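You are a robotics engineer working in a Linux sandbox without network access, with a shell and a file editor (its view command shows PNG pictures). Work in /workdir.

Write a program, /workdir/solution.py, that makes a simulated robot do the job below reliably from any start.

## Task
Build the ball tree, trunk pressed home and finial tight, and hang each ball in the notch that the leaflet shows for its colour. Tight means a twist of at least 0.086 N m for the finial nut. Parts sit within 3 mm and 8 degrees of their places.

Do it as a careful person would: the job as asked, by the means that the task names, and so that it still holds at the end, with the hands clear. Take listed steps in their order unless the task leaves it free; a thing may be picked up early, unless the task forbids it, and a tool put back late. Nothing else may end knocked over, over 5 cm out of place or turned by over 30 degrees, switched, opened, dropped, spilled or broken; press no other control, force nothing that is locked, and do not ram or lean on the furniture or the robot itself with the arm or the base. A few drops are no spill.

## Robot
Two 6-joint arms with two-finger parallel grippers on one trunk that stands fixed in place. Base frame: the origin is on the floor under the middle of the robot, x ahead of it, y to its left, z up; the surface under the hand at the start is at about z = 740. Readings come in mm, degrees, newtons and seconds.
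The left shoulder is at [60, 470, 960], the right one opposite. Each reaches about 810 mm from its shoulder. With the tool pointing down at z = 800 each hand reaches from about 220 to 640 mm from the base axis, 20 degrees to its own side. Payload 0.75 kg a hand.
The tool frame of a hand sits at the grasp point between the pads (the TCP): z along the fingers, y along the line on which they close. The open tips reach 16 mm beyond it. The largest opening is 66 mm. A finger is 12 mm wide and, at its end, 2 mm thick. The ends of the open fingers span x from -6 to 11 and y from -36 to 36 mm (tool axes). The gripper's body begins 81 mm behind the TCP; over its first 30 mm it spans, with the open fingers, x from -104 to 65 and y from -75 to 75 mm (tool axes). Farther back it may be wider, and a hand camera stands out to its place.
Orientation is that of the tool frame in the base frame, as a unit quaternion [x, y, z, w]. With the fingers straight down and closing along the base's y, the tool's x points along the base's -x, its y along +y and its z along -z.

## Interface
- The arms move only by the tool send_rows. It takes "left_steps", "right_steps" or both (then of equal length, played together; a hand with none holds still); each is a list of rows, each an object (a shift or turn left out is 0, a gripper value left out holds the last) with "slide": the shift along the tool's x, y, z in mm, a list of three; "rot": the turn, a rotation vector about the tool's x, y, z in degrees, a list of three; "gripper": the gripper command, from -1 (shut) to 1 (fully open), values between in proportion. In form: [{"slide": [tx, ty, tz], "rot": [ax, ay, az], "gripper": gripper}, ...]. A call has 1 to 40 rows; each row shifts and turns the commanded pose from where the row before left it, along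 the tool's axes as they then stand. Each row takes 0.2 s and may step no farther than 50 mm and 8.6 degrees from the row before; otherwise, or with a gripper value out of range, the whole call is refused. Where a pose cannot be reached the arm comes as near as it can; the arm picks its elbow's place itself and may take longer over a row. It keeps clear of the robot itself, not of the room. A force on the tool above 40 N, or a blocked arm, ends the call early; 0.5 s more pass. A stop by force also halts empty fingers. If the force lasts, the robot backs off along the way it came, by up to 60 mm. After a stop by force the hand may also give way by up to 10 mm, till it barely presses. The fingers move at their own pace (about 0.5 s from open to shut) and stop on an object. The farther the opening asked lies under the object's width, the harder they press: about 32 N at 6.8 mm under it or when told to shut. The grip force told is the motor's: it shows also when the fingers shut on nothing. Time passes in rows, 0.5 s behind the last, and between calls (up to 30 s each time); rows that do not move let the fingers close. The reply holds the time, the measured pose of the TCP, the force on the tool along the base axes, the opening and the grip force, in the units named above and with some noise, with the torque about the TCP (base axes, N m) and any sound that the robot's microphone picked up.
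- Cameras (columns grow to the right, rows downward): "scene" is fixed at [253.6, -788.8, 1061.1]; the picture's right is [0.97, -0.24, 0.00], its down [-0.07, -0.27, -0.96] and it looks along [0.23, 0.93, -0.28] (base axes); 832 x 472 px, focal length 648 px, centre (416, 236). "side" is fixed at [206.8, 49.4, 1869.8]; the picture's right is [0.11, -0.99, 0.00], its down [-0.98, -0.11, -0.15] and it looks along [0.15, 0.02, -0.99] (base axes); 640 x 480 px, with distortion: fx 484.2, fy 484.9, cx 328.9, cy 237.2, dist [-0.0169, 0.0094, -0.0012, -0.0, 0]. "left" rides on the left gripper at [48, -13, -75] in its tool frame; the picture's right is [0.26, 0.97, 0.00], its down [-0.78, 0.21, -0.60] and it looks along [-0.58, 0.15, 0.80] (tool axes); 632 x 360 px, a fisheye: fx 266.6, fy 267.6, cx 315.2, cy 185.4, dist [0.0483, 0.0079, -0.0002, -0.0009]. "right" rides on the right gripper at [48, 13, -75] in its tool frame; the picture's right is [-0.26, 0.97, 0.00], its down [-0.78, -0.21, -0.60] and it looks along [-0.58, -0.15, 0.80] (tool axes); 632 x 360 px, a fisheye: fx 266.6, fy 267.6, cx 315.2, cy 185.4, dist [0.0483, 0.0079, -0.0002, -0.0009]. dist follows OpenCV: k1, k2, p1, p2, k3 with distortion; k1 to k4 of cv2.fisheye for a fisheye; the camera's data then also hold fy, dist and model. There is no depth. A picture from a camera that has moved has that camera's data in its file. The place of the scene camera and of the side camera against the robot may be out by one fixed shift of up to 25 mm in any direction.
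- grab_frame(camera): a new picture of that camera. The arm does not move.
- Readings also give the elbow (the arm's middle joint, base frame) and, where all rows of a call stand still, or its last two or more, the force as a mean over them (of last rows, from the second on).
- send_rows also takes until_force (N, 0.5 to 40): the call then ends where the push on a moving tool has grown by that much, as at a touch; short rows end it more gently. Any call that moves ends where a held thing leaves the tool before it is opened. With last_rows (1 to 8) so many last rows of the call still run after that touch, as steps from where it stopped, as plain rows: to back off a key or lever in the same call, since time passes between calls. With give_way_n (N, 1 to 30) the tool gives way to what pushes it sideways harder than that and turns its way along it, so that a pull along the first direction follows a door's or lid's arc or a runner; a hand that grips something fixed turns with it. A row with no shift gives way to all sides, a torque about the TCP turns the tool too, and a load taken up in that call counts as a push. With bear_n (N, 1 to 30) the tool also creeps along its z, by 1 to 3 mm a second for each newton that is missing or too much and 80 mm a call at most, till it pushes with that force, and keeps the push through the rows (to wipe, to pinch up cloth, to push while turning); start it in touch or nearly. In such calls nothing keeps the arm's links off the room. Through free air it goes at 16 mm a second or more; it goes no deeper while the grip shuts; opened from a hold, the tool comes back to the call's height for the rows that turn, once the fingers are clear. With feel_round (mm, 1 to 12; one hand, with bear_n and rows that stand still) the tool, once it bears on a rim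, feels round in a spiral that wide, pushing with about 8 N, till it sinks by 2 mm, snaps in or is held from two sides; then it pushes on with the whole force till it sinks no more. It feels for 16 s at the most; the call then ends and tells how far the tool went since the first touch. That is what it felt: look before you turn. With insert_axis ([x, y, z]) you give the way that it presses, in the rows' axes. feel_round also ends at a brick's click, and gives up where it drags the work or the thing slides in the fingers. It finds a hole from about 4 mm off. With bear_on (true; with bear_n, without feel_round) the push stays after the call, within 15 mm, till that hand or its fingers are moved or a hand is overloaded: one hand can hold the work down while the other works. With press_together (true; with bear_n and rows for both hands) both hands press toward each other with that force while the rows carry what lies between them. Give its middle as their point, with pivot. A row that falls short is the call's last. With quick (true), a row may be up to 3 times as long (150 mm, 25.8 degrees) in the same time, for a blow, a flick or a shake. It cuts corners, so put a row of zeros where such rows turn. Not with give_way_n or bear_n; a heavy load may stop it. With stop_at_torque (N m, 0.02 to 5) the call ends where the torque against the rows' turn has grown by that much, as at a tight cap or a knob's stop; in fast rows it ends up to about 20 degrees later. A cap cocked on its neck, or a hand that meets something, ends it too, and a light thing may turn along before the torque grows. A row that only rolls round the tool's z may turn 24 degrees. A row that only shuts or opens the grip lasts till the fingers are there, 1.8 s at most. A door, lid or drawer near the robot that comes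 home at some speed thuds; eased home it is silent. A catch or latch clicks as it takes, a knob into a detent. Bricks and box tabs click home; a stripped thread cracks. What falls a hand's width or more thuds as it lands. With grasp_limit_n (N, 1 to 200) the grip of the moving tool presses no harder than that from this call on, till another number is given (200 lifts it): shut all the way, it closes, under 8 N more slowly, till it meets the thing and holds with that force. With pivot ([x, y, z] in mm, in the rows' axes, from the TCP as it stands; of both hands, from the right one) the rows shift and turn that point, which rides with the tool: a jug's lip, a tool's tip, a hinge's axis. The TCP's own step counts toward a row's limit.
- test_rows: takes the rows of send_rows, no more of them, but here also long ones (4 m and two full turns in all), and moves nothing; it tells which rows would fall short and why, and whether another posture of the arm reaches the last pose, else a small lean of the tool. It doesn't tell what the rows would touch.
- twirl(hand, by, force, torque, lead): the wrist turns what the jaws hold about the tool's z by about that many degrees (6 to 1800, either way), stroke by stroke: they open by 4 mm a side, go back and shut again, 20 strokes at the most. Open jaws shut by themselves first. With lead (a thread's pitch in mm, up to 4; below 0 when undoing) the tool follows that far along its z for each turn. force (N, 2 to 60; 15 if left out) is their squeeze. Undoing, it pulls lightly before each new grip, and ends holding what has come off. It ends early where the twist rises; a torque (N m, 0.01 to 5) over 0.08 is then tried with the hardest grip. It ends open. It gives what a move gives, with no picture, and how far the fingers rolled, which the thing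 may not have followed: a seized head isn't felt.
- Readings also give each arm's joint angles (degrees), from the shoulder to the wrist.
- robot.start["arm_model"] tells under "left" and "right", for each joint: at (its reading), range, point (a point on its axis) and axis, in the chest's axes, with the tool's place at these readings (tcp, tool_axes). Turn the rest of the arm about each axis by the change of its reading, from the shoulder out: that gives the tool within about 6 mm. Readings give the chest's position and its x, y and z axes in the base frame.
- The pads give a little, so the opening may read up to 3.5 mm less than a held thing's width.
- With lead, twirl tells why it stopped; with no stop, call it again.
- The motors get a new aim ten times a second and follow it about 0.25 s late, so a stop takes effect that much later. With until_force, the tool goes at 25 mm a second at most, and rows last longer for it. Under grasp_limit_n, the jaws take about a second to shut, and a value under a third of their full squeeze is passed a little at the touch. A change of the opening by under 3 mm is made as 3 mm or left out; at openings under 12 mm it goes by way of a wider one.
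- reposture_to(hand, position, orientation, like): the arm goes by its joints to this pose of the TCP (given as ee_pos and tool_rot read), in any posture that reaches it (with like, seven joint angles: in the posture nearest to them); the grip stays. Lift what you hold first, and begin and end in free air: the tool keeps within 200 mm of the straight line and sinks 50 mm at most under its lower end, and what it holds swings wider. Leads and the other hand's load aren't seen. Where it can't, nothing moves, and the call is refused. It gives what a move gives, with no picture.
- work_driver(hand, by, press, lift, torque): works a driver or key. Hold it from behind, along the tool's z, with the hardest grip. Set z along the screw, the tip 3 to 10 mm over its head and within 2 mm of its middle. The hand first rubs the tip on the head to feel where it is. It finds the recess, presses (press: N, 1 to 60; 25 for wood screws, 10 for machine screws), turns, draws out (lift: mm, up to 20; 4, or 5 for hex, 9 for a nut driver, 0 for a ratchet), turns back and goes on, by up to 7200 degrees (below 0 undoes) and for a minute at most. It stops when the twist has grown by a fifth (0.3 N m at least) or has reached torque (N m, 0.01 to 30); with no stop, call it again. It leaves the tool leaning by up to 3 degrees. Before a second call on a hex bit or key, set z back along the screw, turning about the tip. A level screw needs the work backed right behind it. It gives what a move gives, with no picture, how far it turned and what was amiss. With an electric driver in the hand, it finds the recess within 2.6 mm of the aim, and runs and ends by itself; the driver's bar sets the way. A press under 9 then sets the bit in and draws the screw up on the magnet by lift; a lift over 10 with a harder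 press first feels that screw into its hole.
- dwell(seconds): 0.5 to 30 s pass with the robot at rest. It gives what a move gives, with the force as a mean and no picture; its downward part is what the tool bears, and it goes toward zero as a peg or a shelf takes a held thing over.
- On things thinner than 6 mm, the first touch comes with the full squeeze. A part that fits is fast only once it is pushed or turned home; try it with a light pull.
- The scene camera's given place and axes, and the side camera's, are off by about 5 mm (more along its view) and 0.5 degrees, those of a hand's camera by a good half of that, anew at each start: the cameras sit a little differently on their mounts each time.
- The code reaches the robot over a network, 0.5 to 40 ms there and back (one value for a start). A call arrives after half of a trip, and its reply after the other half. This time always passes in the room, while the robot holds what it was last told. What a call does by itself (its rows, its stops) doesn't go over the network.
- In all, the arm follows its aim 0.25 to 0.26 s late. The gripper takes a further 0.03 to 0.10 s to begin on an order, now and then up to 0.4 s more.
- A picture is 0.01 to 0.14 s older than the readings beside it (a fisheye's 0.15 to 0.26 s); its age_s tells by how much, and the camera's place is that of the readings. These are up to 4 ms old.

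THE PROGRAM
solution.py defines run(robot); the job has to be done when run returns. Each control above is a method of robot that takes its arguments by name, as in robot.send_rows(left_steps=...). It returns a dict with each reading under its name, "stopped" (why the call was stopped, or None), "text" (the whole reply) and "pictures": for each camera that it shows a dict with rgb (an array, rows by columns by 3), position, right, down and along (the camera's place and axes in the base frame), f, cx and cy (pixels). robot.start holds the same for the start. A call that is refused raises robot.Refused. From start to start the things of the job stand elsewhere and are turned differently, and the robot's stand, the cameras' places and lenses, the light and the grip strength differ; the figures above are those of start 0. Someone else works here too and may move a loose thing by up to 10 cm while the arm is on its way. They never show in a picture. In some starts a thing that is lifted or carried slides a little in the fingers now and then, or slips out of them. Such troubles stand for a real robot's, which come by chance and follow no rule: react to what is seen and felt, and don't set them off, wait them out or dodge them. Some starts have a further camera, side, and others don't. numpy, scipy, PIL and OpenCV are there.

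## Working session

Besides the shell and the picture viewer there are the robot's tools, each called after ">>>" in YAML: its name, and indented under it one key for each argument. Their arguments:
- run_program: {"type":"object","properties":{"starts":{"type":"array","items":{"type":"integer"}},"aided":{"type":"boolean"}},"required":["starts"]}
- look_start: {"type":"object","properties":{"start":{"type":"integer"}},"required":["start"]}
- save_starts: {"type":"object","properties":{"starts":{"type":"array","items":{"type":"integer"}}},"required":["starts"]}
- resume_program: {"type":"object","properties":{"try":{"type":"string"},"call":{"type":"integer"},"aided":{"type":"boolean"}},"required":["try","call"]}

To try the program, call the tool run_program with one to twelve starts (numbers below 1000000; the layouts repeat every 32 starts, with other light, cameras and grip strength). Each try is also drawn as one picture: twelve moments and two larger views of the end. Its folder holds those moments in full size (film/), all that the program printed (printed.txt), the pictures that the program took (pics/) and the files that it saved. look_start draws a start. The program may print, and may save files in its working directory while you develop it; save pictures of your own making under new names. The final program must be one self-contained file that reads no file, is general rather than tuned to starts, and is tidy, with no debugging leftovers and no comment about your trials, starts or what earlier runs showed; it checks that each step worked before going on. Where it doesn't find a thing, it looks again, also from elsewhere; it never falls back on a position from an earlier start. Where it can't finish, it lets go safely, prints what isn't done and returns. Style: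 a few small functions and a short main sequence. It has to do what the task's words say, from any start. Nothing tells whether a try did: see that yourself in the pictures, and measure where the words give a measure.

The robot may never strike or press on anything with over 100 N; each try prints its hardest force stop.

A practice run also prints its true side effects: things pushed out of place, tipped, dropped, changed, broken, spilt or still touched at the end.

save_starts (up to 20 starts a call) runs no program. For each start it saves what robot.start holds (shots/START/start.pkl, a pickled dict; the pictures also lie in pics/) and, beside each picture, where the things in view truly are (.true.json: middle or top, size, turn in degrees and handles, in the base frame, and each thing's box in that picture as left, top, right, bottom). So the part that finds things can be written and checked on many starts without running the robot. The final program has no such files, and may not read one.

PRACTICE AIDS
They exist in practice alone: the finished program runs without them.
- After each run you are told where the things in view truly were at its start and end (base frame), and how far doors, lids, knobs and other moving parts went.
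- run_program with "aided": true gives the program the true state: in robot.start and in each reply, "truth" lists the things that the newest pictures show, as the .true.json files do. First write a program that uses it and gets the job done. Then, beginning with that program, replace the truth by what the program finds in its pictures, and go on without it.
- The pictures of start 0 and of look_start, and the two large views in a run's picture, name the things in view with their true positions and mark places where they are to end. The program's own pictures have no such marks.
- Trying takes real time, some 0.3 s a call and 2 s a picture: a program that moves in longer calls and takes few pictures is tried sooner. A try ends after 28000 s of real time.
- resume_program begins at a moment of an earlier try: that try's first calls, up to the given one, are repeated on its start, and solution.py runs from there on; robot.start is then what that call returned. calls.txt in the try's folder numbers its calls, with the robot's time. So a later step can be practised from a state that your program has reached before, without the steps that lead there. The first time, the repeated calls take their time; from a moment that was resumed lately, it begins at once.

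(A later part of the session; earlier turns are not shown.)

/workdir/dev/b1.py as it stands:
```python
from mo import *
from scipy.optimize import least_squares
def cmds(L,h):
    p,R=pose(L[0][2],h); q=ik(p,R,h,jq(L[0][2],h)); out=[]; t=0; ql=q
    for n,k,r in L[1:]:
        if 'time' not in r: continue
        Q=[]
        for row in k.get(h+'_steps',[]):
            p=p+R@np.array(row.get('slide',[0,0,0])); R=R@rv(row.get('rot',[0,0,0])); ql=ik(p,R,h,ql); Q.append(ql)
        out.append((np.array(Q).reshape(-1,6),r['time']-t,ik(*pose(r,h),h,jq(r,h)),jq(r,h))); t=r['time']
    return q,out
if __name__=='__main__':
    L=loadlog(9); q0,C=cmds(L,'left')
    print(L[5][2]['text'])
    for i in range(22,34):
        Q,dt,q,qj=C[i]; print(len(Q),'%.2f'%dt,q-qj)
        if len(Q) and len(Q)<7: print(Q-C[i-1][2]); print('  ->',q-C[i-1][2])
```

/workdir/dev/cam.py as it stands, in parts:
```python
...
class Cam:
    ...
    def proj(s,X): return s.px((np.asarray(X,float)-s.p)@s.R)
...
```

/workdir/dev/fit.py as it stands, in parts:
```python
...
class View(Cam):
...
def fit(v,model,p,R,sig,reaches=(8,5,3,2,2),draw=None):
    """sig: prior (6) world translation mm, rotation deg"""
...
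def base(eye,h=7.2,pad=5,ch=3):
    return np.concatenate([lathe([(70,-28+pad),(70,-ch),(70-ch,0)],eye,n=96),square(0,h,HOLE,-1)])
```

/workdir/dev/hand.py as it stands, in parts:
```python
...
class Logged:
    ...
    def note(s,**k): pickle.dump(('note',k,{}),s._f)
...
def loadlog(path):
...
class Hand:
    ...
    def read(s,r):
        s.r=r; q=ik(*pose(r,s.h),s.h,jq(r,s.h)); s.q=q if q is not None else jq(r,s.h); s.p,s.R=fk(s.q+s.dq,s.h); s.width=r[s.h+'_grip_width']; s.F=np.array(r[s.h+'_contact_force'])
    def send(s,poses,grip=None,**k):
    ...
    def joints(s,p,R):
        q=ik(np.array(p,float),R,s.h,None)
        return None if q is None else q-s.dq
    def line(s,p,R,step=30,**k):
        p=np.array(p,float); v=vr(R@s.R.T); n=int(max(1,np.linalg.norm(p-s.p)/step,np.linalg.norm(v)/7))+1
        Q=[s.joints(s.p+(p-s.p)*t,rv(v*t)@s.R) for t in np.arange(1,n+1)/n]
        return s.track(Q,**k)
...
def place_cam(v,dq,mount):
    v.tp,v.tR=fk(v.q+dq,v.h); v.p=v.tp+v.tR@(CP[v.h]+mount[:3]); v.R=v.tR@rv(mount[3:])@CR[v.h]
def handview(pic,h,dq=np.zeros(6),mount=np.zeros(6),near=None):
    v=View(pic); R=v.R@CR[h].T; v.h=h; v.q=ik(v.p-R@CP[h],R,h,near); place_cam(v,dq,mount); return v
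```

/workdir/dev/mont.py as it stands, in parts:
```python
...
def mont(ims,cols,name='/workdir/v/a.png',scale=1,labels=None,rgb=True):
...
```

>>> run_program:
  starts: [1]

```text
start 1: the program ran to its end; ended at 69 s after 81 calls; force stops 0; side effects: none; picture: runs/010_start1/film.png
truly, at the start (base frame, mm): tree base middle [543.0, 203.0, 754.0], turned -151.0 degrees; notched arm middle [586.0, 363.0, 747.0], turned 7.0 degrees; green bead middle [693.0, 468.0, 756.0], turned 36.0 degrees; red ball middle [454.0, -176.0, 782.0], turned -27.0 degrees; red ball middle [615.0, -146.0, 782.0], turned -141.0 degrees; cream ball middle [566.0, 69.0, 782.0], turned -8.0 degrees; cream ball middle [381.0, 175.0, 782.0], turned -77.0 degrees; notched arm middle [400.0, 492.0, 747.0], turned 179.0 degrees; green bead middle [346.0, 370.0, 756.0], turned -121.0 degrees; blue ball middle [296.0, -21.0, 791.0], turned 2.0 degrees; blue ball middle [601.0, -14.0, 782.0], turned -62.0 degrees; yellow ball middle [365.0, -287.0, 756.0], turned -91.0 degrees; yellow ball middle [344.0, -183.0, 762.0], turned 89.0 degrees; tree trunk middle [419.0, 583.0, 856.0], turned -66.0 degrees; finial nut middle [295.0, 285.0, 753.0], turned -21.0 degrees; ball board middle [399.0, -54.0, 750.0], turned -88.0 degrees
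truly, at the end (base frame, mm): tree base middle [543.0, 203.0, 754.0], turned -151.0 degrees; notched arm middle [586.0, 363.0, 747.0], turned 7.0 degrees; green bead middle [693.0, 468.0, 756.0], turned 36.0 degrees; red ball middle [454.0, -176.0, 782.0], turned -27.0 degrees; red ball middle [615.0, -146.0, 782.0], turned -141.0 degrees; cream ball middle [566.0, 69.0, 782.0], turned -8.0 degrees; cream ball middle [381.0, 175.0, 782.0], turned -77.0 degrees; notched arm middle [400.0, 492.0, 747.0], turned 179.0 degrees; green bead middle [346.0, 370.0, 756.0], turned -121.0 degrees; blue ball middle [296.0, -21.0, 791.0], turned 2.0 degrees; blue ball middle [601.0, -14.0, 782.0], turned -62.0 degrees; yellow ball middle [365.0, -287.0, 756.0], turned -91.0 degrees; yellow ball middle [344.0, -183.0, 762.0], turned 89.0 degrees; tree trunk middle [419.0, 583.0, 856.0], turned -66.0 degrees; finial nut middle [295.0, 285.0, 753.0], turned -21.0 degrees; trunk block middle [419.0, 583.0, 753.0], turned -66.0 degrees
```

```bash
cd /workdir; cat runs/010*/out.txt
```

```text
0.0 [ 0.07  0.08 -0.13 -0.67 -0.22  0.29] [ 0.12  0.17 -0.03 -0.75 -0.09  0.38] [ 3.1 -0.9  2. ]
0.0 [ 0.07  0.08 -0.15 -0.67 -0.24  0.29] [ 0.12  0.17 -0.03 -0.65 -0.09  0.38] [ 3.7 -1.6  1.5]
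0.0 [ 0.07  0.12 -0.07 -0.67 -0.1   0.3 ] [ 0.12  0.17 -0.13 -0.65 -0.09  0.38] [ 3.2 -1.4  2.4]
0.0 [ 0.07  0.12 -0.09 -0.67 -0.11  0.3 ] [ 0.12  0.17 -0.13 -0.65 -0.09  0.38] [ 3.4 -0.4  1.2]
0.1 [ 0.1   0.14 -0.06 -0.67  0.13  0.32] [ 0.12  0.17 -0.13 -0.65  0.11  0.38] [-2.7 -0.1 -0.1]
0.2 [ 0.15  0.14 -0.05 -0.68  0.13  0.49] [ 0.12  0.17 -0.13 -0.65  0.11  0.48] [-1.7  0.1  0.6]
0.3 [ 0.39  0.12 -0.11 -0.72  0.1   0.63] [ 0.42  0.17 -0.13 -0.65  0.11  0.78] [-1.1 -0.3  0.6]
0.4 [ 0.42  0.08 -0.19 -0.61  0.06  0.73] [ 0.42  0.17 -0.13 -0.75  0.11  0.88] [-4.3  0.7 -0.5]
0.5 [ 0.5   0.11 -0.2  -0.28  0.01  0.95] [ 0.52  0.17 -0.13 -0.25  0.11  0.88] [-2.8 -0.3  0.6]
0.6 [ 0.53  0.17 -0.1  -0.28  0.15  0.98] [ 0.52  0.17 -0.13 -0.25  0.11  0.98] [-2.9  0.7  0.6]
0.7 [ 0.77  0.6   0.25 -0.28  0.73  1.22] [ 0.72  0.63  0.17 -0.25  0.71  1.18] [-6.8  1.  -2. ]
0.8 [ 0.87  0.61  0.32 -0.3   0.8   1.33] [ 0.92  0.63  0.27 -0.25  0.71  1.38] [-5.1  0.3 -1.2]
0.9 [0.88 0.7  0.21 0.2  0.77 1.09] [0.92 0.71 0.27 0.25 0.81 1.18] [-5.3  1.3 -1.8]
1.0 [0.93 0.82 0.32 0.19 0.73 1.15] [0.92 0.86 0.37 0.25 0.81 1.18] [-6.   1.6 -1.8]
1.1 [1.09 0.83 0.38 0.18 0.78 1.17] [1.12 0.86 0.47 0.25 0.81 1.18] [-5.6 -0.1 -1.4]
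1.2 [1.34 1.04 0.64 0.15 1.11 1.54] [1.32 1.01 0.57 0.15 1.11 1.58] [-5.9  1.1 -1.4]
1.2 [1.34 1.05 0.66 0.15 1.12 1.54] [1.32 1.01 0.67 0.15 1.11 1.58] [-5.6  0.8 -0.8]
1.2 [1.35 1.06 0.7  0.15 1.14 1.54] [1.32 1.09 0.67 0.15 1.11 1.58] [-2.6 -0.2 -0.4]
1.2 [1.35 1.08 0.73 0.15 1.15 1.55] [1.32 1.09 0.67 0.15 1.11 1.58] [-3.7  0.3 -0.7]
1.1 [1.35 1.08 0.74 0.15 1.17 1.55] [1.32 1.09 0.67 0.15 1.11 1.58] [-4.5 -0.2 -0.8]
1.0 [1.35 1.09 0.77 0.15 1.17 1.55] [1.32 1.09 0.67 0.15 1.11 1.58] [-2.9  1.  -0.7]
0.9 [1.34 1.1  0.81 0.15 1.2  1.54] [1.32 1.09 0.67 0.15 1.11 1.58] [-3.4  1.3 -1.7]
0.8 [1.31 1.03 0.68 0.15 1.05 1.51] [1.32 1.09 0.77 0.15 1.11 1.48] [0.  0.3 0.7]
0.7 [ 1.31  1.12  0.87 -0.23  0.68  1.49] [ 1.32  1.09  0.77 -0.15  0.51  1.48] [ 3.2 -0.9  0.9]
0.6 [ 1.25  1.06  0.75 -0.1   0.52  1.4 ] [ 1.32  1.09  0.67 -0.15  0.51  1.48] [2.6 0.  1.2]
0.5 [ 1.12  1.04  0.59 -0.2   0.5   1.3 ] [ 1.12  1.09  0.57 -0.15  0.51  1.28] [ 3.7 -0.1  0.2]
0.4 [ 0.92  0.98  0.47 -0.17  0.47  1.08] [ 0.92  1.09  0.57 -0.15  0.61  1.08] [ 3.2 -1.4  0.1]
0.3 [ 0.92  1.06  0.48 -0.53  0.27  1.08] [ 0.92  1.01  0.47 -0.55  0.21  1.18] [ 6.4 -1.4  0.2]
0.2 [ 0.8   0.97  0.29 -0.51  0.2   0.94] [ 0.82  1.01  0.37 -0.55  0.21  0.98] [ 7.3 -1.6  0.7]
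0.1 [ 0.62  0.95  0.29 -0.48  0.21  0.76] [ 0.62  1.01  0.27 -0.55  0.21  0.88] [ 5.2 -0.2 -0.5]
-0.0 [ 0.65  1.02  0.4  -0.83  0.36  0.77] [ 0.62  1.01  0.27 -0.75  0.21  0.78] [ 6.5 -1.   0.5]
-0.1 [ 0.51  0.96  0.25 -0.82  0.18  0.74] [ 0.52  1.01  0.27 -0.85  0.21  0.78] [ 4.4 -1.   0. ]
-0.2 [ 0.49  0.61  0.02 -1.08 -0.17  0.68] [ 0.52  0.63 -0.03 -1.05 -0.19  0.68] [ 7.2 -0.8  0.8]
-0.3 [ 0.33  0.59  0.03 -1.05 -0.14  0.51] [ 0.32  0.63 -0.03 -1.05 -0.19  0.58] [ 4.7  0.3 -0.3]
-0.4 [ 0.16  0.52 -0.03 -1.15 -0.2   0.37] [ 0.12  0.55 -0.03 -1.05 -0.19  0.38] [ 5.4 -0.7  0.4]
-0.5 [ 0.13  0.36 -0.22 -1.51 -0.3   0.43] [ 0.02  0.4  -0.13 -1.35 -0.29  0.28] [ 7.  -0.7  1.4]
-0.6 [-0.1   0.35 -0.25 -1.33 -0.32 -0.06] [-0.08  0.32 -0.33 -1.25 -0.39 -0.02] [ 4.9 -0.8  0.2]
-0.7 [-0.13  0.09 -0.52 -1.59 -0.94 -0.02] [-0.18  0.09 -0.53 -1.55 -0.89 -0.02] [ 6.5 -1.4  1.3]
-0.8 [-0.31  0.04 -0.54 -1.55 -0.9  -0.21] [-0.28  0.09 -0.53 -1.55 -0.89 -0.12] [ 5.6 -0.8  0.4]
-0.9 [-0.35  0.02 -0.55 -1.55 -0.88 -0.25] [-0.38  0.01 -0.53 -1.55 -0.89 -0.22] [ 6.7 -0.3 -0.5]
-1.0 [-0.47 -0.14 -0.73 -1.88 -1.08 -0.39] [-0.48 -0.06 -0.63 -1.75 -0.99 -0.42] [ 6.7 -1.2  0.9]
-1.1 [-0.5  -0.18 -0.71 -1.88 -1.01 -0.42] [-0.48 -0.14 -0.63 -1.85 -0.99 -0.42] [ 6.1 -1.6 -0.7]
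-1.2 [-0.65 -0.26 -0.7  -1.85 -0.9  -0.58] [-0.68 -0.29 -0.83 -1.85 -0.99 -0.62] [ 6.  -1.   0.6]
-1.2 [-0.65 -0.27 -0.72 -1.85 -0.91 -0.59] [-0.68 -0.29 -0.83 -1.85 -0.99 -0.62] [ 7.2 -1.8  0.2]
-1.2 [-0.66 -0.28 -0.74 -1.85 -0.91 -0.59] [-0.68 -0.29 -0.83 -1.85 -0.99 -0.62] [ 7.6 -0.6  0.6]
-1.2 [-0.67 -0.29 -0.76 -1.84 -0.92 -0.61] [-0.68 -0.29 -0.83 -1.85 -0.99 -0.62] [ 6.  -1.7  0.8]
-1.1 [-0.68 -0.31 -0.79 -1.84 -0.93 -0.61] [-0.68 -0.37 -0.83 -1.85 -0.99 -0.62] [ 5.5 -1.   1.3]
-1.0 [-0.67 -0.29 -0.76 -1.84 -0.92 -0.61] [-0.68 -0.37 -0.93 -1.85 -0.99 -0.62] [ 4.8 -1.1  1.4]
-0.9 [-0.68 -0.31 -0.79 -1.84 -0.93 -0.61] [-0.68 -0.37 -0.93 -1.85 -0.99 -0.62] [ 4.7 -2.  -0.2]
-0.8 [-0.68 -0.31 -0.79 -1.84 -0.93 -0.61] [-0.68 -0.37 -0.93 -1.85 -0.99 -0.62] [ 2.7 -0.3 -0.1]
-0.7 [-0.7  -0.46 -1.03 -1.36 -1.1  -0.65] [-0.68 -0.37 -0.93 -1.35 -0.99 -0.62] [ 0.4  0.  -0.1]
-0.6 [-0.68 -0.41 -0.94 -1.37 -0.95 -0.63] [-0.68 -0.37 -0.93 -1.35 -0.99 -0.62] [ 1.1 -1.4  0.5]
-0.5 [-0.59 -0.39 -0.93 -1.37 -0.4  -0.55] [-0.68 -0.37 -0.93 -1.35 -0.49 -0.52] [-3.1  0.4 -2.1]
-0.4 [-0.4  -0.39 -0.91 -1.41 -0.38 -0.35] [-0.38 -0.37 -0.93 -1.35 -0.39 -0.32] [-3.9  0.3 -1.3]
-0.3 [-0.34 -0.37 -0.88 -1.06 -0.37 -0.26] [-0.38 -0.37 -0.93 -1.05 -0.39 -0.22] [-2.9  0.1 -0.3]
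-0.2 [-0.34 -0.41 -0.95 -0.96 -0.5  -0.15] [-0.38 -0.37 -0.93 -0.95 -0.39 -0.12] [-3.1 -0.2 -0.2]
-0.1 [-0.27 -0.25 -0.76 -0.97 -0.18  0.04] [-0.28 -0.22 -0.73 -0.95 -0.09  0.08] [-5.1  1.4 -1.4]
0.0 [-0.02 -0.2  -0.71 -1.01 -0.08  0.29] [-0.08 -0.14 -0.73 -0.95 -0.09  0.28] [-5.4  1.2 -0.7]
0.1 [ 0.06 -0.17 -0.7  -1.02 -0.11  0.38] [ 0.02 -0.14 -0.63 -0.95 -0.09  0.38] [-4.5  1.2 -1.4]
0.2 [ 0.05  0.16 -0.21 -0.53  0.39  0.35] [ 0.02  0.17 -0.33 -0.55  0.31  0.38] [-6.6  0.8 -2. ]
0.3 [ 0.25  0.22 -0.27 -0.56  0.26  0.56] [ 0.22  0.25 -0.23 -0.55  0.31  0.58] [-5.6  1.2 -1.5]
0.4 [ 0.38  0.24 -0.26 -0.46  0.23  0.66] [ 0.42  0.25 -0.23 -0.55  0.31  0.78] [-5.1  0.4 -1.2]
0.5 [ 0.49  0.27 -0.21 -0.48  0.25  0.78] [ 0.52  0.32 -0.23 -0.55  0.31  0.88] [-4.4  0.7 -0.7]
0.6 [ 0.57  0.37 -0.15 -0.13  0.4   0.87] [ 0.52  0.4  -0.03 -0.15  0.51  0.88] [-6.   1.5 -2.4]
0.3 [ 0.57  0.51  0.03 -0.48  0.54  0.81] [ 0.52  0.55 -0.03 -0.45  0.61  0.88] [-3.7  1.5 -2.6]
0.0 [ 0.53  0.53  0.09 -0.73  0.24  0.85] [ 0.52  0.55  0.07 -0.85  0.21  0.88] [ 2.2 -1.   0.2]
-0.3 [ 0.45  0.48 -0.02 -1.08 -0.03  0.75] [ 0.42  0.48 -0.03 -1.05  0.01  0.88] [ 6.4 -0.8  0.7]
0.0 [ 0.43  0.46 -0.09 -1.08 -0.08  0.73] [ 0.42  0.48 -0.03 -1.15  0.01  0.88] [ 2.6 -0.3  0.1]
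0.3 [ 0.48  0.49 -0.03 -0.73  0.04  0.83] [ 0.42  0.48 -0.03 -0.65  0.01  0.88] [ 1.5 -0.7 -0.1]
0.6 [ 0.5   0.48 -0.04 -0.25  0.26  0.84] [ 0.42  0.48 -0.03 -0.25  0.21  0.88] [-4.5  1.1 -0.9]
0.3 [ 0.51  0.48 -0.01 -0.61  0.42  0.93] [ 0.52  0.48 -0.03 -0.55  0.41  0.88] [-0.9  0.3 -0.6]
0.0 [ 0.47  0.51  0.09 -0.7   0.13  0.55] [ 0.42  0.48 -0.03 -0.75  0.01  0.58] [3.5 0.  0.7]
-0.3 [ 0.32  0.48 -0.11 -0.92 -0.25  0.35] [ 0.32  0.48 -0.13 -1.05 -0.29  0.48] [ 6.6 -0.8  0.8]
0.6 [ 0.44  0.44 -0.31 -0.33  0.17  0.54] [ 0.42  0.48 -0.23 -0.25  0.31  0.58] [-5.7 -0.2 -1.5]
-0.3 [ 0.31  0.49 -0.14 -1.04 -0.04  0.49] [ 0.32  0.48 -0.23 -1.05 -0.09  0.48] [ 5.7 -1.1 -0.1]
0.6 [ 0.4   0.43 -0.23 -0.21  0.25  0.58] [ 0.42  0.48 -0.23 -0.15  0.31  0.48] [-4.2  1.4 -0.9]
0.0 [ 0.41  0.47 -0.16 -0.45  0.16  0.54] [ 0.42  0.48 -0.23 -0.45  0.11  0.58] [ 1.4  0.4 -0.7]
0.0 [ 0.46  0.46 -0.16 -0.82  0.06  0.57] [ 0.42  0.48 -0.23 -0.75  0.01  0.58] [ 1.3 -1.1  0.9]
0.0 [ 0.44  0.47 -0.16 -0.82  0.07  0.56] [ 0.42  0.48 -0.23 -0.75  0.01  0.58] [ 1.8 -0.1 -0.9]
```

```bash
cd /workdir; cat > dev/mo.py <<'E'
from hand import *
from scipy.optimize import least_squares
np.set_printoptions(suppress=True,precision=2,linewidth=200)
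class Hand(Hand):
    def __init__(s,robot,h):
        super().__init__(robot,h); s.band=np.array([.3,.45,.3,.1,.1,.25]); s.hist=[]
    def track(s,Q,grip=None,hold=1,**k):
        q=q0=s.q; way=np.zeros(6); out=[]; Q=np.array(Q)
        for i,t in enumerate(Q):
            d=Q[min(i+2,len(Q)-1)]-q; way=np.where(abs(d)>.12,np.sign(d),way)
            q=t; out.append(t+s.lag+way*s.band)
        out+=[out[-1]]*hold
        ok=s.send([fk(o,s.h) for o in out],grip,**k); s.err=s.q-q
        if ok: s.lag-=np.clip(s.err,-2,2)*.5
        return ok
    def swing(s,p,R,**k):
        q=s.joints(p,R)
        if q is None: print('unreach',p); return False
        n=int(max(abs(q-s.q)/[4,4,4,7,7,7]))+2
        return s.track([s.q+(q-s.q)*t for t in np.arange(1,n+1)/n],**k)
    def look(s,cam=None,wait=.6):
        if wait: s.read(s.robot.dwell(seconds=wait))
        g=s.robot.grab_frame(camera=cam or s.h); s.truth=g.get('truth'); pic=g['pictures'][cam or s.h]
        return handview(pic,s.h,s.dq,s.mount,s.q) if cam in (None,s.h) else View(pic)
base2=lambda e:base(e,7.2,4,3)
def bundle(V,model,p0,R0):
    x=np.zeros(15)
    for it in range(3):
        O=[]
        for v in V:
            place_cam(v,x[:6],x[6:12]); f=fit(v,model,p0+[x[12],x[13],0],Rz(x[14])@R0,[9,9,5,3,3,3] if it==0 else [3,3,3,1,1,1],(24,16,10,6,3,2) if it==0 else (6,3,2,2))
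            if f['score']>.7: O.append((v,f))
        def res(x):
            out=[]
            for v,f in O:
                place_cam(v,x[:6],x[6:12]); m=f['w']>.3; e=((v.proj(f['P'][m]@(Rz(x[14])@R0).T+p0+[x[12],x[13],0])-f['u'][m])*f['n'][m]).sum(1); out.append(e/np.sqrt(len(e))*6)
            res.e=np.array([np.linalg.norm(o)/6 for o in out])
            return np.concatenate(out+[x[:6]/3,x[6:9]/3,x[9:12]/.3,x[12:15]/.4])
        x=least_squares(res,x,x_scale='jac').x; res(x)
    return x,res.e
def truths(T):
    out={}
    for t in T: out.setdefault(t['name'],[]).append(t)
    return out
def azim(h,p): return np.degrees(np.arctan2(*(np.array(p)-SH[h])[1::-1]))
def calibrate(x,t,f=None):
    h=x.h; c=np.array(t['centre'])+[0,0,t['size'][2]/2]; az=azim(h,c); V=[]
    for da,tilt,roll,d in [(0,0,0,200),(0,25,0,240),(35,20,0,200),(70,5,0,170),(0,10,90,200),(0,15,-90,200),(-70,5,0,170),(-35,20,0,200),(0,-10,0,150)]:
        R=ori(az+da,tilt,roll); p=aim(h,c,R,d)
        if x.joints(p,R) is None: continue
        x.swing(p,R); V.append(x.look())
    c,e=bundle(V,base2 if h=='left' else board,c,Rz(t['yaw']+(0 if h=='left' else 90))); x.dq,x.mount=c[:6],c[6:12]; x.read(x.r)
    x.robot.note(cal=c,h=h); print(h,c,e,file=f)
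E
cat > solution.py <<'E'
import sys; sys.path.insert(0,'/workdir/dev')
from mo import *
def run(robot):
    robot=Logged(robot); T=truths(robot.start['truth']); f=open('out.txt','w')
    H={h:Hand(robot,h) for h in SH}; h='left'; x=H[h]
    H['right'].swing([300,-450,1050],ori(0))
    x.swing([480,300,1020],ori(-15,10,20)); q0=x.q; S=np.array([1,1,-1,1,1,1]); rng=np.random.default_rng(0)
    for A,n in [(1.2,1),(1.6,2),(2,4),(3,3)]:
        E=[]
        for i in range(8):
            q=q0+rng.uniform(-.4,.4,6); x.send([fk(q-A*S*t,h) for t in [1,1]+list(1-np.arange(1,n+1)/n)+[0]]); E.append((x.q-q)*S)
        print(A,n,np.mean(E,0),np.std(E,0),file=f)
    calibrate(x,T['tree base'][0],f)
    def see(tag,c,views):
        c=np.array(c,float); az=azim(h,c)
        x.line(x.p*[1,1,0]+[0,0,1010],x.R)
        for i,(da,tilt,roll,d) in enumerate(views):
            R=ori(az+da,tilt,roll); p=aim(h,c,R,d)
            if i==0: x.swing([p[0],p[1],1010],R); x.line(p,R)
            else: x.swing(p,R)
            robot.note(tag=tag); x.look()
    see('arm',[586,363,754],[(-75,0,0,170),(-75,0,0,120),(-75,25,0,150)])
    see('notch',[586-95*.99,363-95*.12,754],[(-75,0,0,120),(-75,25,0,130)])
    see('bead',[346,370,770],[(0,-10,0,120),(-60,0,0,120)])
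    see('nut',[295,285,753],[(0,-10,0,120),(-70,0,0,120),(50,0,0,120)])
    see('ball',[381,175,800],[(0,15,0,135),(-40,15,0,135),(40,15,0,135)])
    see('trunk',[419,583,930],[(-20,30,0,140),(10,30,0,140),(40,30,0,140)])
    see('trunk',[419,583,850],[(20,20,0,200)])
    robot.note(tag='side'); x.look('scene')
E
```

```text
(no output)
```

>>> run_program:
  starts: [1]
  aided: true

```text
start 1: the program crashed; ended at 106 s after 61 calls; force stops 0; side effects: none; picture: runs/011_start1/film.png
truly, at the start (base frame, mm): tree base middle [543.0, 203.0, 754.0], turned -151.0 degrees; notched arm middle [586.0, 363.0, 747.0], turned 7.0 degrees; green bead middle [693.0, 468.0, 756.0], turned 36.0 degrees; red ball middle [454.0, -176.0, 782.0], turned -27.0 degrees; red ball middle [615.0, -146.0, 782.0], turned -141.0 degrees; cream ball middle [566.0, 69.0, 782.0], turned -8.0 degrees; cream ball middle [381.0, 175.0, 782.0], turned -77.0 degrees; notched arm middle [400.0, 492.0, 747.0], turned 179.0 degrees; green bead middle [346.0, 370.0, 756.0], turned -121.0 degrees; blue ball middle [296.0, -21.0, 791.0], turned 2.0 degrees; blue ball middle [601.0, -14.0, 782.0], turned -62.0 degrees; yellow ball middle [365.0, -287.0, 756.0], turned -91.0 degrees; yellow ball middle [344.0, -183.0, 762.0], turned 89.0 degrees; tree trunk middle [419.0, 583.0, 856.0], turned -66.0 degrees; finial nut middle [295.0, 285.0, 753.0], turned -21.0 degrees; ball board middle [399.0, -54.0, 750.0], turned -88.0 degrees
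truly, at the end (base frame, mm): tree base middle [543.0, 203.0, 754.0], turned -151.0 degrees; notched arm middle [586.0, 363.0, 747.0], turned 7.0 degrees; green bead middle [693.0, 468.0, 756.0], turned 36.0 degrees; red ball middle [454.0, -176.0, 782.0], turned -27.0 degrees; red ball middle [615.0, -146.0, 782.0], turned -141.0 degrees; cream ball middle [566.0, 69.0, 782.0], turned -8.0 degrees; cream ball middle [381.0, 175.0, 782.0], turned -77.0 degrees; notched arm middle [400.0, 492.0, 747.0], turned 179.0 degrees; green bead middle [346.0, 370.0, 756.0], turned -121.0 degrees; blue ball middle [296.0, -21.0, 791.0], turned 2.0 degrees; blue ball middle [601.0, -14.0, 782.0], turned -62.0 degrees; yellow ball middle [365.0, -287.0, 756.0], turned -91.0 degrees; yellow ball middle [344.0, -183.0, 762.0], turned 89.0 degrees; tree trunk middle [419.0, 583.0, 856.0], turned -66.0 degrees; finial nut middle [295.0, 285.0, 753.0], turned -21.0 degrees; ball board middle [399.0, -54.0, 750.0], turned -88.0 degrees
Traceback (most recent call last):
  File "solution.py", line 22, in run
    see('arm',[586,363,754],[(-75,0,0,170),(-75,0,0,120),(-75,25,0,150)])
    ~~~^^^^^^^^^^^^^^^^^^^^^^^^^^^^^^^^^^^^^^^^^^^^^^^^^^^^^^^^^^^^^^^^^^
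  File "solution.py", line 16, in see
    x.line(x.p*[1,1,0]+[0,0,1010],x.R)
    ~~~~~~^^^^^^^^^^^^^^^^^^^^^^^^^^^^
  File "/workdir/dev/hand.py", line 60, in line
    return s.track(Q,**k)
           ~~~~~~~^^^^^^^
  File "/workdir/dev/mo.py", line 8, in track
    q=q0=s.q; way=np.zeros(6); out=[]; Q=np.array(Q)
                                         ~~~~~~~~^^^
ValueError: setting an array element with a sequence. The requested array has an inhomogeneous shape after 1 dimensions. The detected shape was (6,) + inhomogeneous part.
```

```bash
cd /workdir; cat runs/011*/out.txt; cat > dev/ld.py <<'E'
from mo import *; from mont import mont
def views(n):
    L=loadlog(n); cal={h:np.zeros(15) for h in SH}; out=[]; tag=''; last=L[0][2]
    for name,k,r in L:
        if name=='note':
            if 'cal' in k: cal[k['h']]=k['cal']
            tag=k.get('tag',tag)
        elif name=='grab_frame':
            c=k['camera']; pic=r['pictures'][c]
            v=handview(pic,c,cal[c][:6],cal[c][6:12],jq(last,c)) if c in SH else View(pic)
            v.tag=tag; v.truth=r.get('truth'); v.last=last; out.append(v)
        else: last=r
    return out
E
cd dev; python -c "
from ld import *
V=[v for v in views(11) if v.tag and v.tag!='side']
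mont([v.rgb[:300,100:560] for v in V],4,labels=[str(i)+v.tag for i,v in enumerate(V)])"
```

```text
1.2 1 [-0.03 -0.2  -0.74 -0.71 -0.24  0.03] [0.1  0.14 0.15 0.08 0.15 0.16]
1.6 2 [-0.03 -0.34 -0.67 -0.8  -0.08  0.07] [0.11 0.08 0.15 0.19 0.14 0.22]
2 4 [-0.17 -0.4  -0.75 -0.74 -0.25 -0.08] [0.07 0.06 0.08 0.09 0.12 0.16]
3 3 [-0.17 -0.43 -0.75 -0.71 -0.09 -0.08] [0.06 0.15 0.25 0.08 0.2  0.13]
left [-0.31 -0.17  0.3   1.93  1.35 -2.13 -4.9   0.62  2.97  0.22  0.52 -0.02 -3.36  1.85  0.1 ] [0.58 0.98 0.72 0.5  0.37 0.52 0.67 0.58 0.31]Traceback (most recent call last):
  File "<string>", line 4, in <module>
    mont([v.rgb[:300,100:560] for v in V],4,labels=[str(i)+v.tag for i,v in enumerate(V)])
    ~~~~^^^^^^^^^^^^^^^^^^^^^^^^^^^^^^^^^^^^^^^^^^^^^^^^^^^^^^^^^^^^^^^^^^^^^^^^^^^^^^^^^^
  File "/workdir/dev/mont.py", line 11, in mont
    H=max(o.shape[0] for o in out); W=max(o.shape[1] for o in out)
ValueError: max() iterable argument is empty
```

View /workdir/v/a.png

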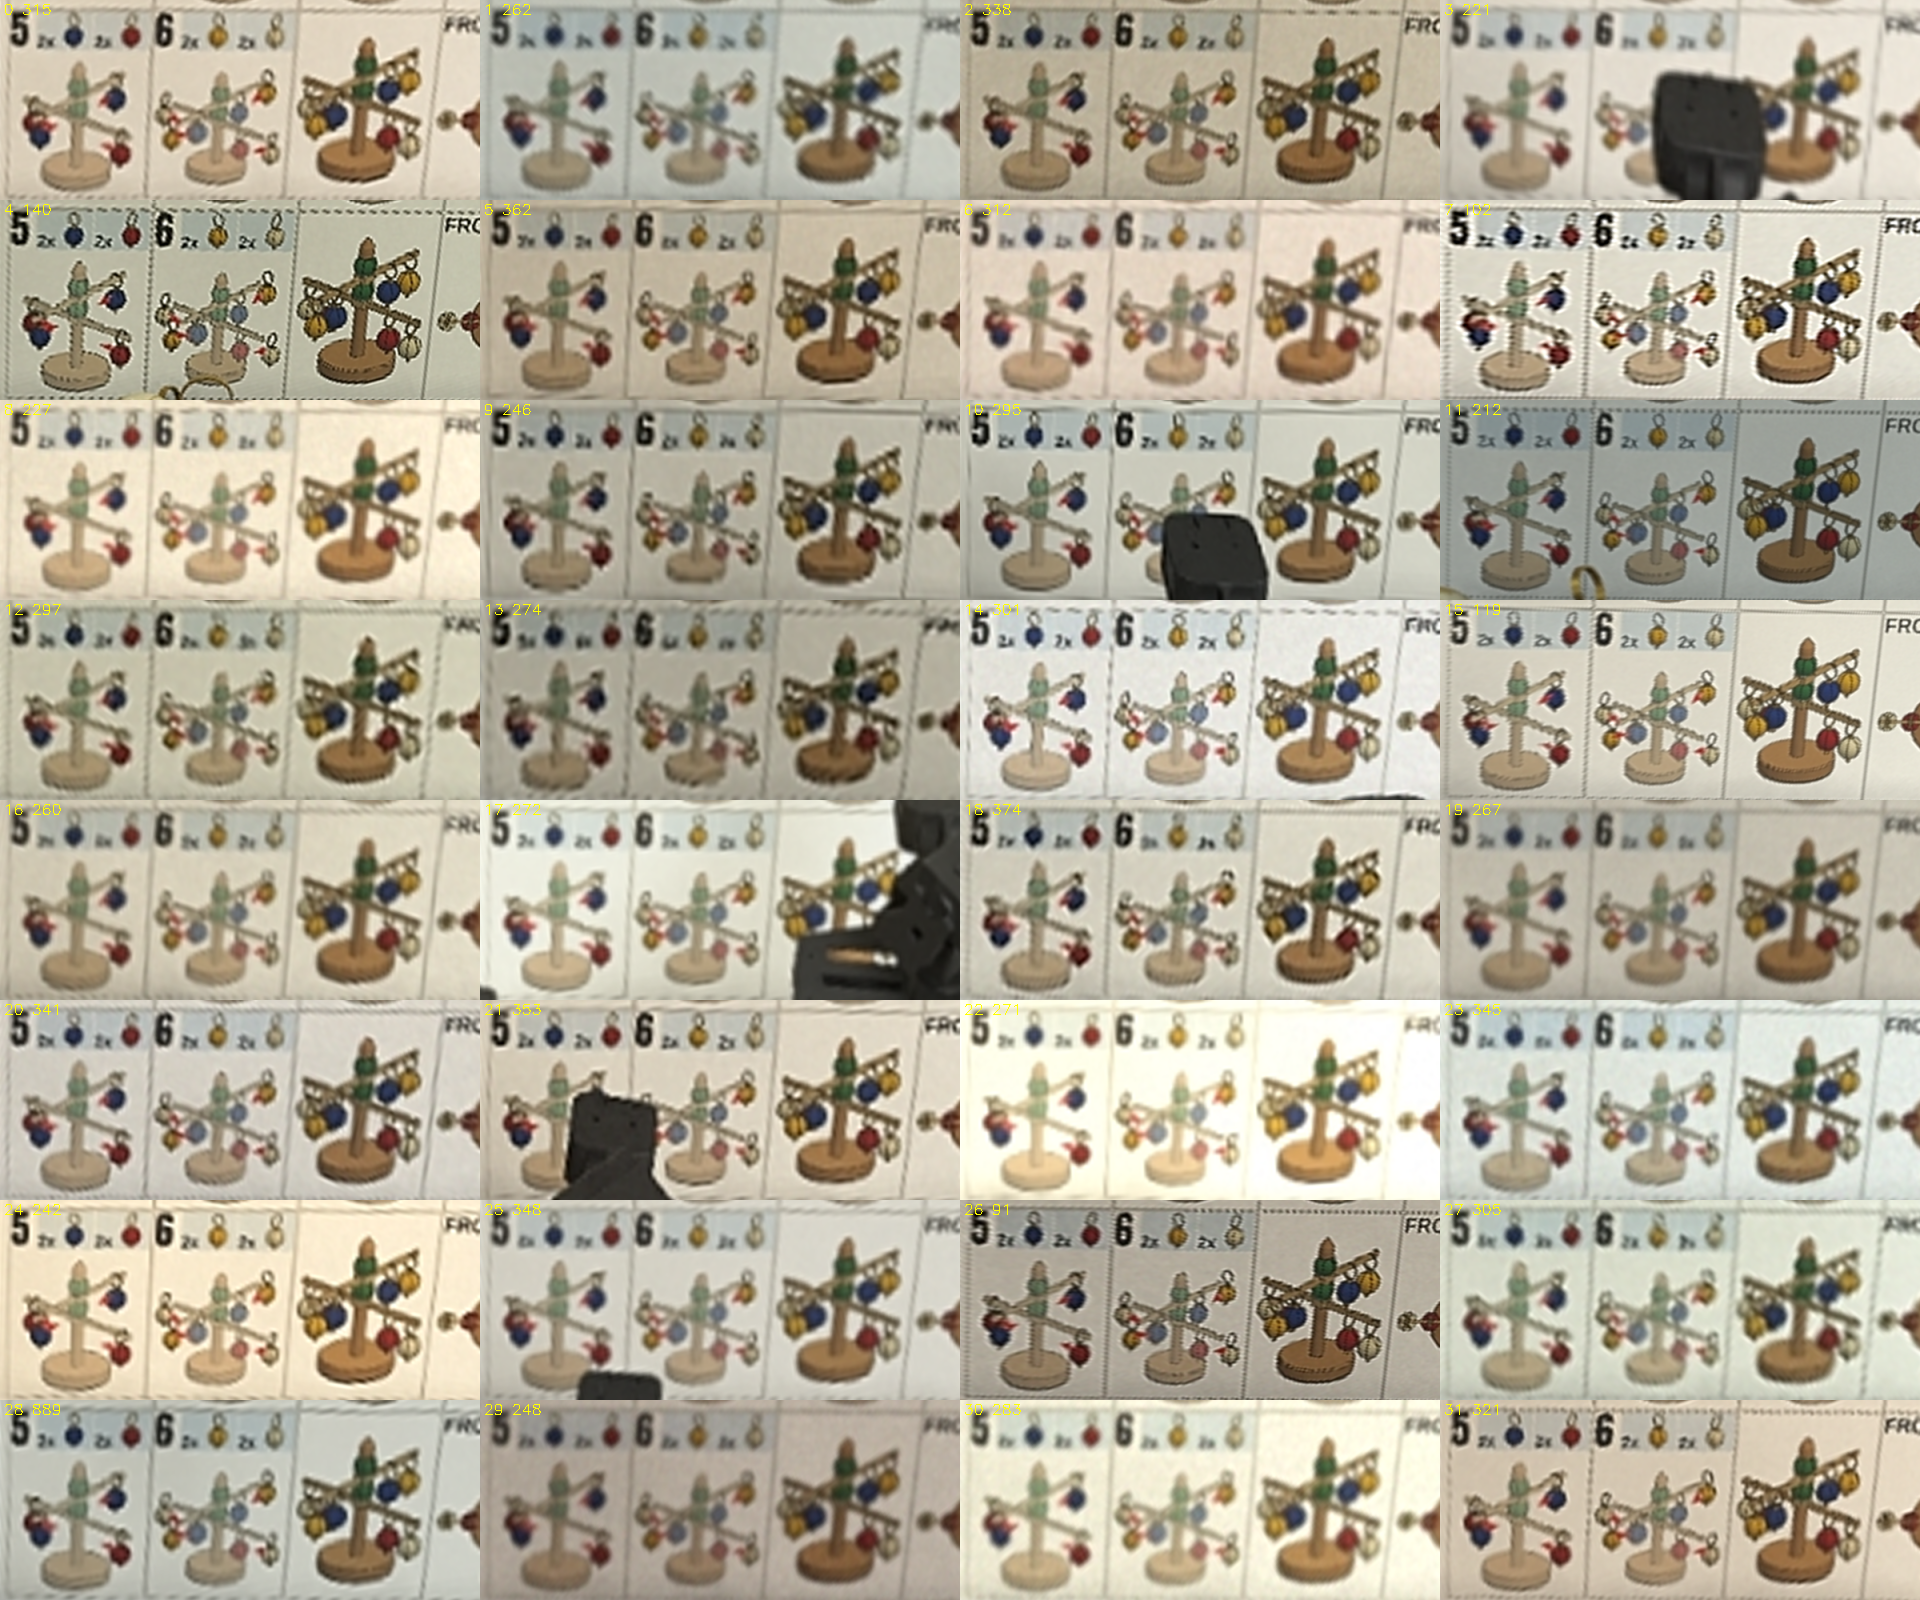

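```bash
cd /workdir; cat > dev/b3.py <<'E'
from b1 import *
def jac(q,h):
    p,R=fk(q,h); J=[]
    for e in np.eye(6):
        p1,R1=fk(q+e*.01,h); J.append(np.r_[(p1-p)/1000,np.radians(vr(R1@R.T))]/np.radians(.01))
    return np.array(J)
if __name__=='__main__':
  for run,a,b in((10,2,81),(11,2,34)):
    L=loadlog(run); q0,C=cmds(L,'left'); Rr=[r for n,k,r in L[1:] if 'time' in r]
    E=np.array([c[0][-1]-(c[2]+c[3])/2 for c in C[a:b]]); T=np.array([jac(c[2],'left')@np.r_[r['left_contact_force'],r['left_torque']] for c,r in zip(C[a:b],Rr[a:b])])
    for j in range(6):
        k=np.polyfit(E[:,j],T[:,j],1); print(j,k,'res',(T[:,j]-np.polyval(k,E[:,j])).std().round(3),'tau sd',T[:,j].std().round(3),'e sd',E[:,j].std().round(3))
    if run==10:
        for i in range(22,48): print(E[i],T[i])
E
cd dev; python b3.py
```

```text
0 [-0.65 -0.16] res 0.223 tau sd 0.289 e sd 0.282
1 [0.11 0.15] res 0.331 tau sd 0.338 e sd 0.57
2 [-3.33 -0.68] res 0.617 tau sd 1.437 e sd 0.39
3 [-0.48  0.4 ] res 0.143 tau sd 0.157 e sd 0.139
4 [ 2.1  -0.15] res 0.843 tau sd 0.935 e sd 0.192
5 [-0.17 -0.08] res 0.044 tau sd 0.063 e sd 0.264
[-0.52 -0.34 -0.08  0.65 -0.28 -0.7 ] [ 0.09 -0.24 -0.14  0.05  0.06  0.04]
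[-0.61 -0.53  0.12  0.89  0.1  -0.79] [-0.06 -0.23 -1.07  0.04 -0.62  0.04]
[-0.69 -0.62  0.11  0.73  0.09 -0.84] [ 0.2  -0.42 -1.    0.17 -0.5   0.09]
[-0.62 -0.74  0.08  0.67 -0.01 -0.79] [ 0.3   0.05 -0.95  0.21 -0.69  0.07]
[-0.52 -0.82  0.12  0.56 -0.14 -0.68] [-0.3  -0.01 -0.98 -0.05 -0.76  0.08]
[-0.62 -0.96  0.18  0.84  0.06 -0.83] [ 0.15  0.21 -1.62  0.09 -1.2  -0.01]
[-0.61 -1.03  0.13  0.73 -0.01 -0.76] [ 0.1  -0.03 -2.07  0.08 -1.44  0.06]
[-0.52 -1.15  0.18  0.61 -0.11 -0.72] [ 0.42  0.31 -1.19  0.24 -1.05  0.1 ]
[-0.64 -1.33  0.34  0.79 -0.29 -0.78] [ 0.28  0.03 -1.77  0.19 -1.26  0.06]
[-0.62 -1.41  0.36  0.74 -0.3  -0.86] [ 0.01  0.07 -1.21  0.07 -0.96  0.09]
[-0.71 -1.07  0.19  0.86 -0.02 -0.88] [ 0.46 -0.04 -1.99  0.28 -1.36  0.07]
[-0.62 -1.19  0.3   0.75 -0.14 -0.85] [ 0.6   0.21 -1.09  0.34 -0.93  0.09]
[-0.54 -1.22  0.37  0.7  -0.2  -0.78] [ 0.32 -0.01 -1.51  0.17 -1.09  0.04]
[-0.58 -1.15  0.32  0.93 -0.21 -0.86] [ 0.5  -0.32 -2.14  0.23 -1.35  0.07]
[-0.51 -1.21  0.31  0.69 -0.24 -0.56] [ 0.21  0.06 -1.33  0.15 -1.    0.07]
[-0.55 -1.03  0.17  0.87  0.21 -0.68] [ 0.16 -0.27 -2.03  0.19 -1.28  0.09]
[-0.5  -1.13  0.26  0.75  0.1  -0.64] [ 0.3   0.02 -1.54  0.21 -1.12  0.08]
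[-0.54 -1.19  0.36  0.65 -0.02 -0.67] [ 0.63  0.45 -1.47  0.33 -1.26  0.09]
[-0.52 -1.17  0.32  0.82  0.03 -0.6 ] [ 0.3  -0.06 -1.91  0.15 -1.28  0.06]
[-0.61 -1.23  0.43  0.76 -0.1  -0.68] [ 0.05  0.52 -1.36  0.08 -1.22  0.08]
[-0.54 -1.2   0.44  0.65 -0.26 -0.6 ] [ 0.29 -0.01 -1.68  0.16 -1.18  0.07]
[-0.54 -1.19  0.42  0.65 -0.25 -0.6 ] [ 0.05  0.19 -1.92  0.11 -1.46  0.13]
[-0.53 -1.19  0.41  0.65 -0.25 -0.6 ] [ 0.65  0.05 -2.03  0.3  -1.46  0.08]
[-0.52 -1.18  0.4   0.65 -0.25 -0.59] [-0.   -0.13 -1.84  0.01 -1.27  0.07]
[-0.42 -0.99  0.29  0.75 -0.14 -0.49] [ 0.24 -0.36 -1.82  0.11 -1.14  0.06]
[-0.32 -0.87  0.15  0.85 -0.05 -0.39] [ 0.16 -0.35 -1.62  0.06 -0.94 -0.  ]
0 [ 0.29 -0.2 ] res 0.19 tau sd 0.193 e sd 0.111
1 [-0.56  0.69] res 0.217 tau sd 0.231 e sd 0.14
2 [0.01 1.95] res 0.378 tau sd 0.378 e sd 0.168
3 [-0.23  0.02] res 0.078 tau sd 0.083 e sd 0.114
4 [-0.15  1.2 ] res 0.216 tau sd 0.218 e sd 0.165
5 [-0.07 -0.08] res 0.027 tau sd 0.029 e sd 0.173
```

```bash
cd /workdir; cat > solution.py <<'E'
import sys; sys.path.insert(0,'/workdir/dev')
from mo import *
def run(robot):
    robot=Logged(robot); T=truths(robot.start['truth']); f=open('out.txt','w')
    H={h:Hand(robot,h) for h in SH}; h='left'; x=H[h]
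    H['right'].swing([300,-450,1050],ori(0))
    x.swing([480,350,1000],ori(-15,10,20))
    for ax in (Rz(-15)@[0,1,0],Rz(-15)@[1,0,0],np.array([0,0,1.])):
        p,R=x.cmd; x.send([(p+ax*s,R) for s in (6,12)]); m=x.p; out=[]
        for i in range(14): x.send([(p+ax*(12+.3*i+.3),R)]); out.append((x.p-m)@ax)
        print('shift',np.array(out),file=f)
    for j in (3,4,5):
        q=ik(*x.cmd,h); e=np.eye(6)[j]; x.send([fk(q+e*s,h) for s in (1,2)]); m=x.q; out=[]
        for i in range(20): x.send([fk(q+e*(2.08+.08*i),h)]); out.append(x.q-m)
        print('turn',j,file=f); print(np.array(out).T,file=f)
    calibrate(x,T['tree base'][0],f)
    def see(tag,c,views):
        c=np.array(c,float); az=azim(h,c)
        x.swing(SH[h]+Rz(azim(h,x.p))@[430,0,60],ori(azim(h,x.p)))
        for i,(da,tilt,roll,d) in enumerate(views):
            R=ori(az+da,tilt,roll); p=aim(h,c,R,d)
            if i==0: x.swing(SH[h]+Rz(azim(h,p))@[430,0,60],R)
            x.swing(p,R)
            robot.note(tag=tag); x.look()
    see('arm',[586,363,754],[(-75,0,0,170),(-75,0,0,120),(-75,25,0,150)])
    see('notch',[586-95*.99,363-95*.12,754],[(-75,0,0,120),(-75,25,0,130)])
    see('bead',[346,370,770],[(0,-10,0,120),(-60,0,0,120)])
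    see('nut',[295,285,753],[(0,-10,0,120),(-70,0,0,120),(50,0,0,120)])
    see('ball',[381,175,800],[(0,15,0,135),(-40,15,0,135),(40,15,0,135)])
    see('trunk',[419,583,930],[(-20,30,0,150),(10,30,0,150),(40,30,0,150)])
    see('trunk',[419,583,850],[(20,20,0,220)])
E
```

```text
(no output)
```

>>> run_program:
  starts: [1]
  aided: true

```text
start 1: the program ran to its end; ended at 248 s after 202 calls; force stops 0; side effects: none; picture: runs/012_start1/film.png
truly, at the start (base frame, mm): tree base middle [543.0, 203.0, 754.0], turned -151.0 degrees; notched arm middle [586.0, 363.0, 747.0], turned 7.0 degrees; green bead middle [693.0, 468.0, 756.0], turned 36.0 degrees; red ball middle [454.0, -176.0, 782.0], turned -27.0 degrees; red ball middle [615.0, -146.0, 782.0], turned -141.0 degrees; cream ball middle [566.0, 69.0, 782.0], turned -8.0 degrees; cream ball middle [381.0, 175.0, 782.0], turned -77.0 degrees; notched arm middle [400.0, 492.0, 747.0], turned 179.0 degrees; green bead middle [346.0, 370.0, 756.0], turned -121.0 degrees; blue ball middle [296.0, -21.0, 791.0], turned 2.0 degrees; blue ball middle [601.0, -14.0, 782.0], turned -62.0 degrees; yellow ball middle [365.0, -287.0, 756.0], turned -91.0 degrees; yellow ball middle [344.0, -183.0, 762.0], turned 89.0 degrees; tree trunk middle [419.0, 583.0, 856.0], turned -66.0 degrees; finial nut middle [295.0, 285.0, 753.0], turned -21.0 degrees; ball board middle [399.0, -54.0, 750.0], turned -88.0 degrees
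truly, at the end (base frame, mm): tree base middle [543.0, 203.0, 754.0], turned -151.0 degrees; notched arm middle [586.0, 363.0, 747.0], turned 7.0 degrees; green bead middle [693.0, 468.0, 756.0], turned 36.0 degrees; red ball middle [454.0, -176.0, 782.0], turned -27.0 degrees; red ball middle [615.0, -146.0, 782.0], turned -141.0 degrees; cream ball middle [566.0, 69.0, 782.0], turned -8.0 degrees; cream ball middle [381.0, 175.0, 782.0], turned -77.0 degrees; notched arm middle [400.0, 492.0, 747.0], turned 179.0 degrees; green bead middle [346.0, 370.0, 756.0], turned -121.0 degrees; blue ball middle [296.0, -21.0, 791.0], turned 2.0 degrees; blue ball middle [601.0, -14.0, 782.0], turned -62.0 degrees; yellow ball middle [365.0, -287.0, 756.0], turned -91.0 degrees; yellow ball middle [344.0, -183.0, 762.0], turned 89.0 degrees; tree trunk middle [419.0, 583.0, 856.0], turned -66.0 degrees; finial nut middle [295.0, 285.0, 753.0], turned -21.0 degrees; trunk block middle [419.0, 583.0, 753.0], turned -66.0 degrees
```

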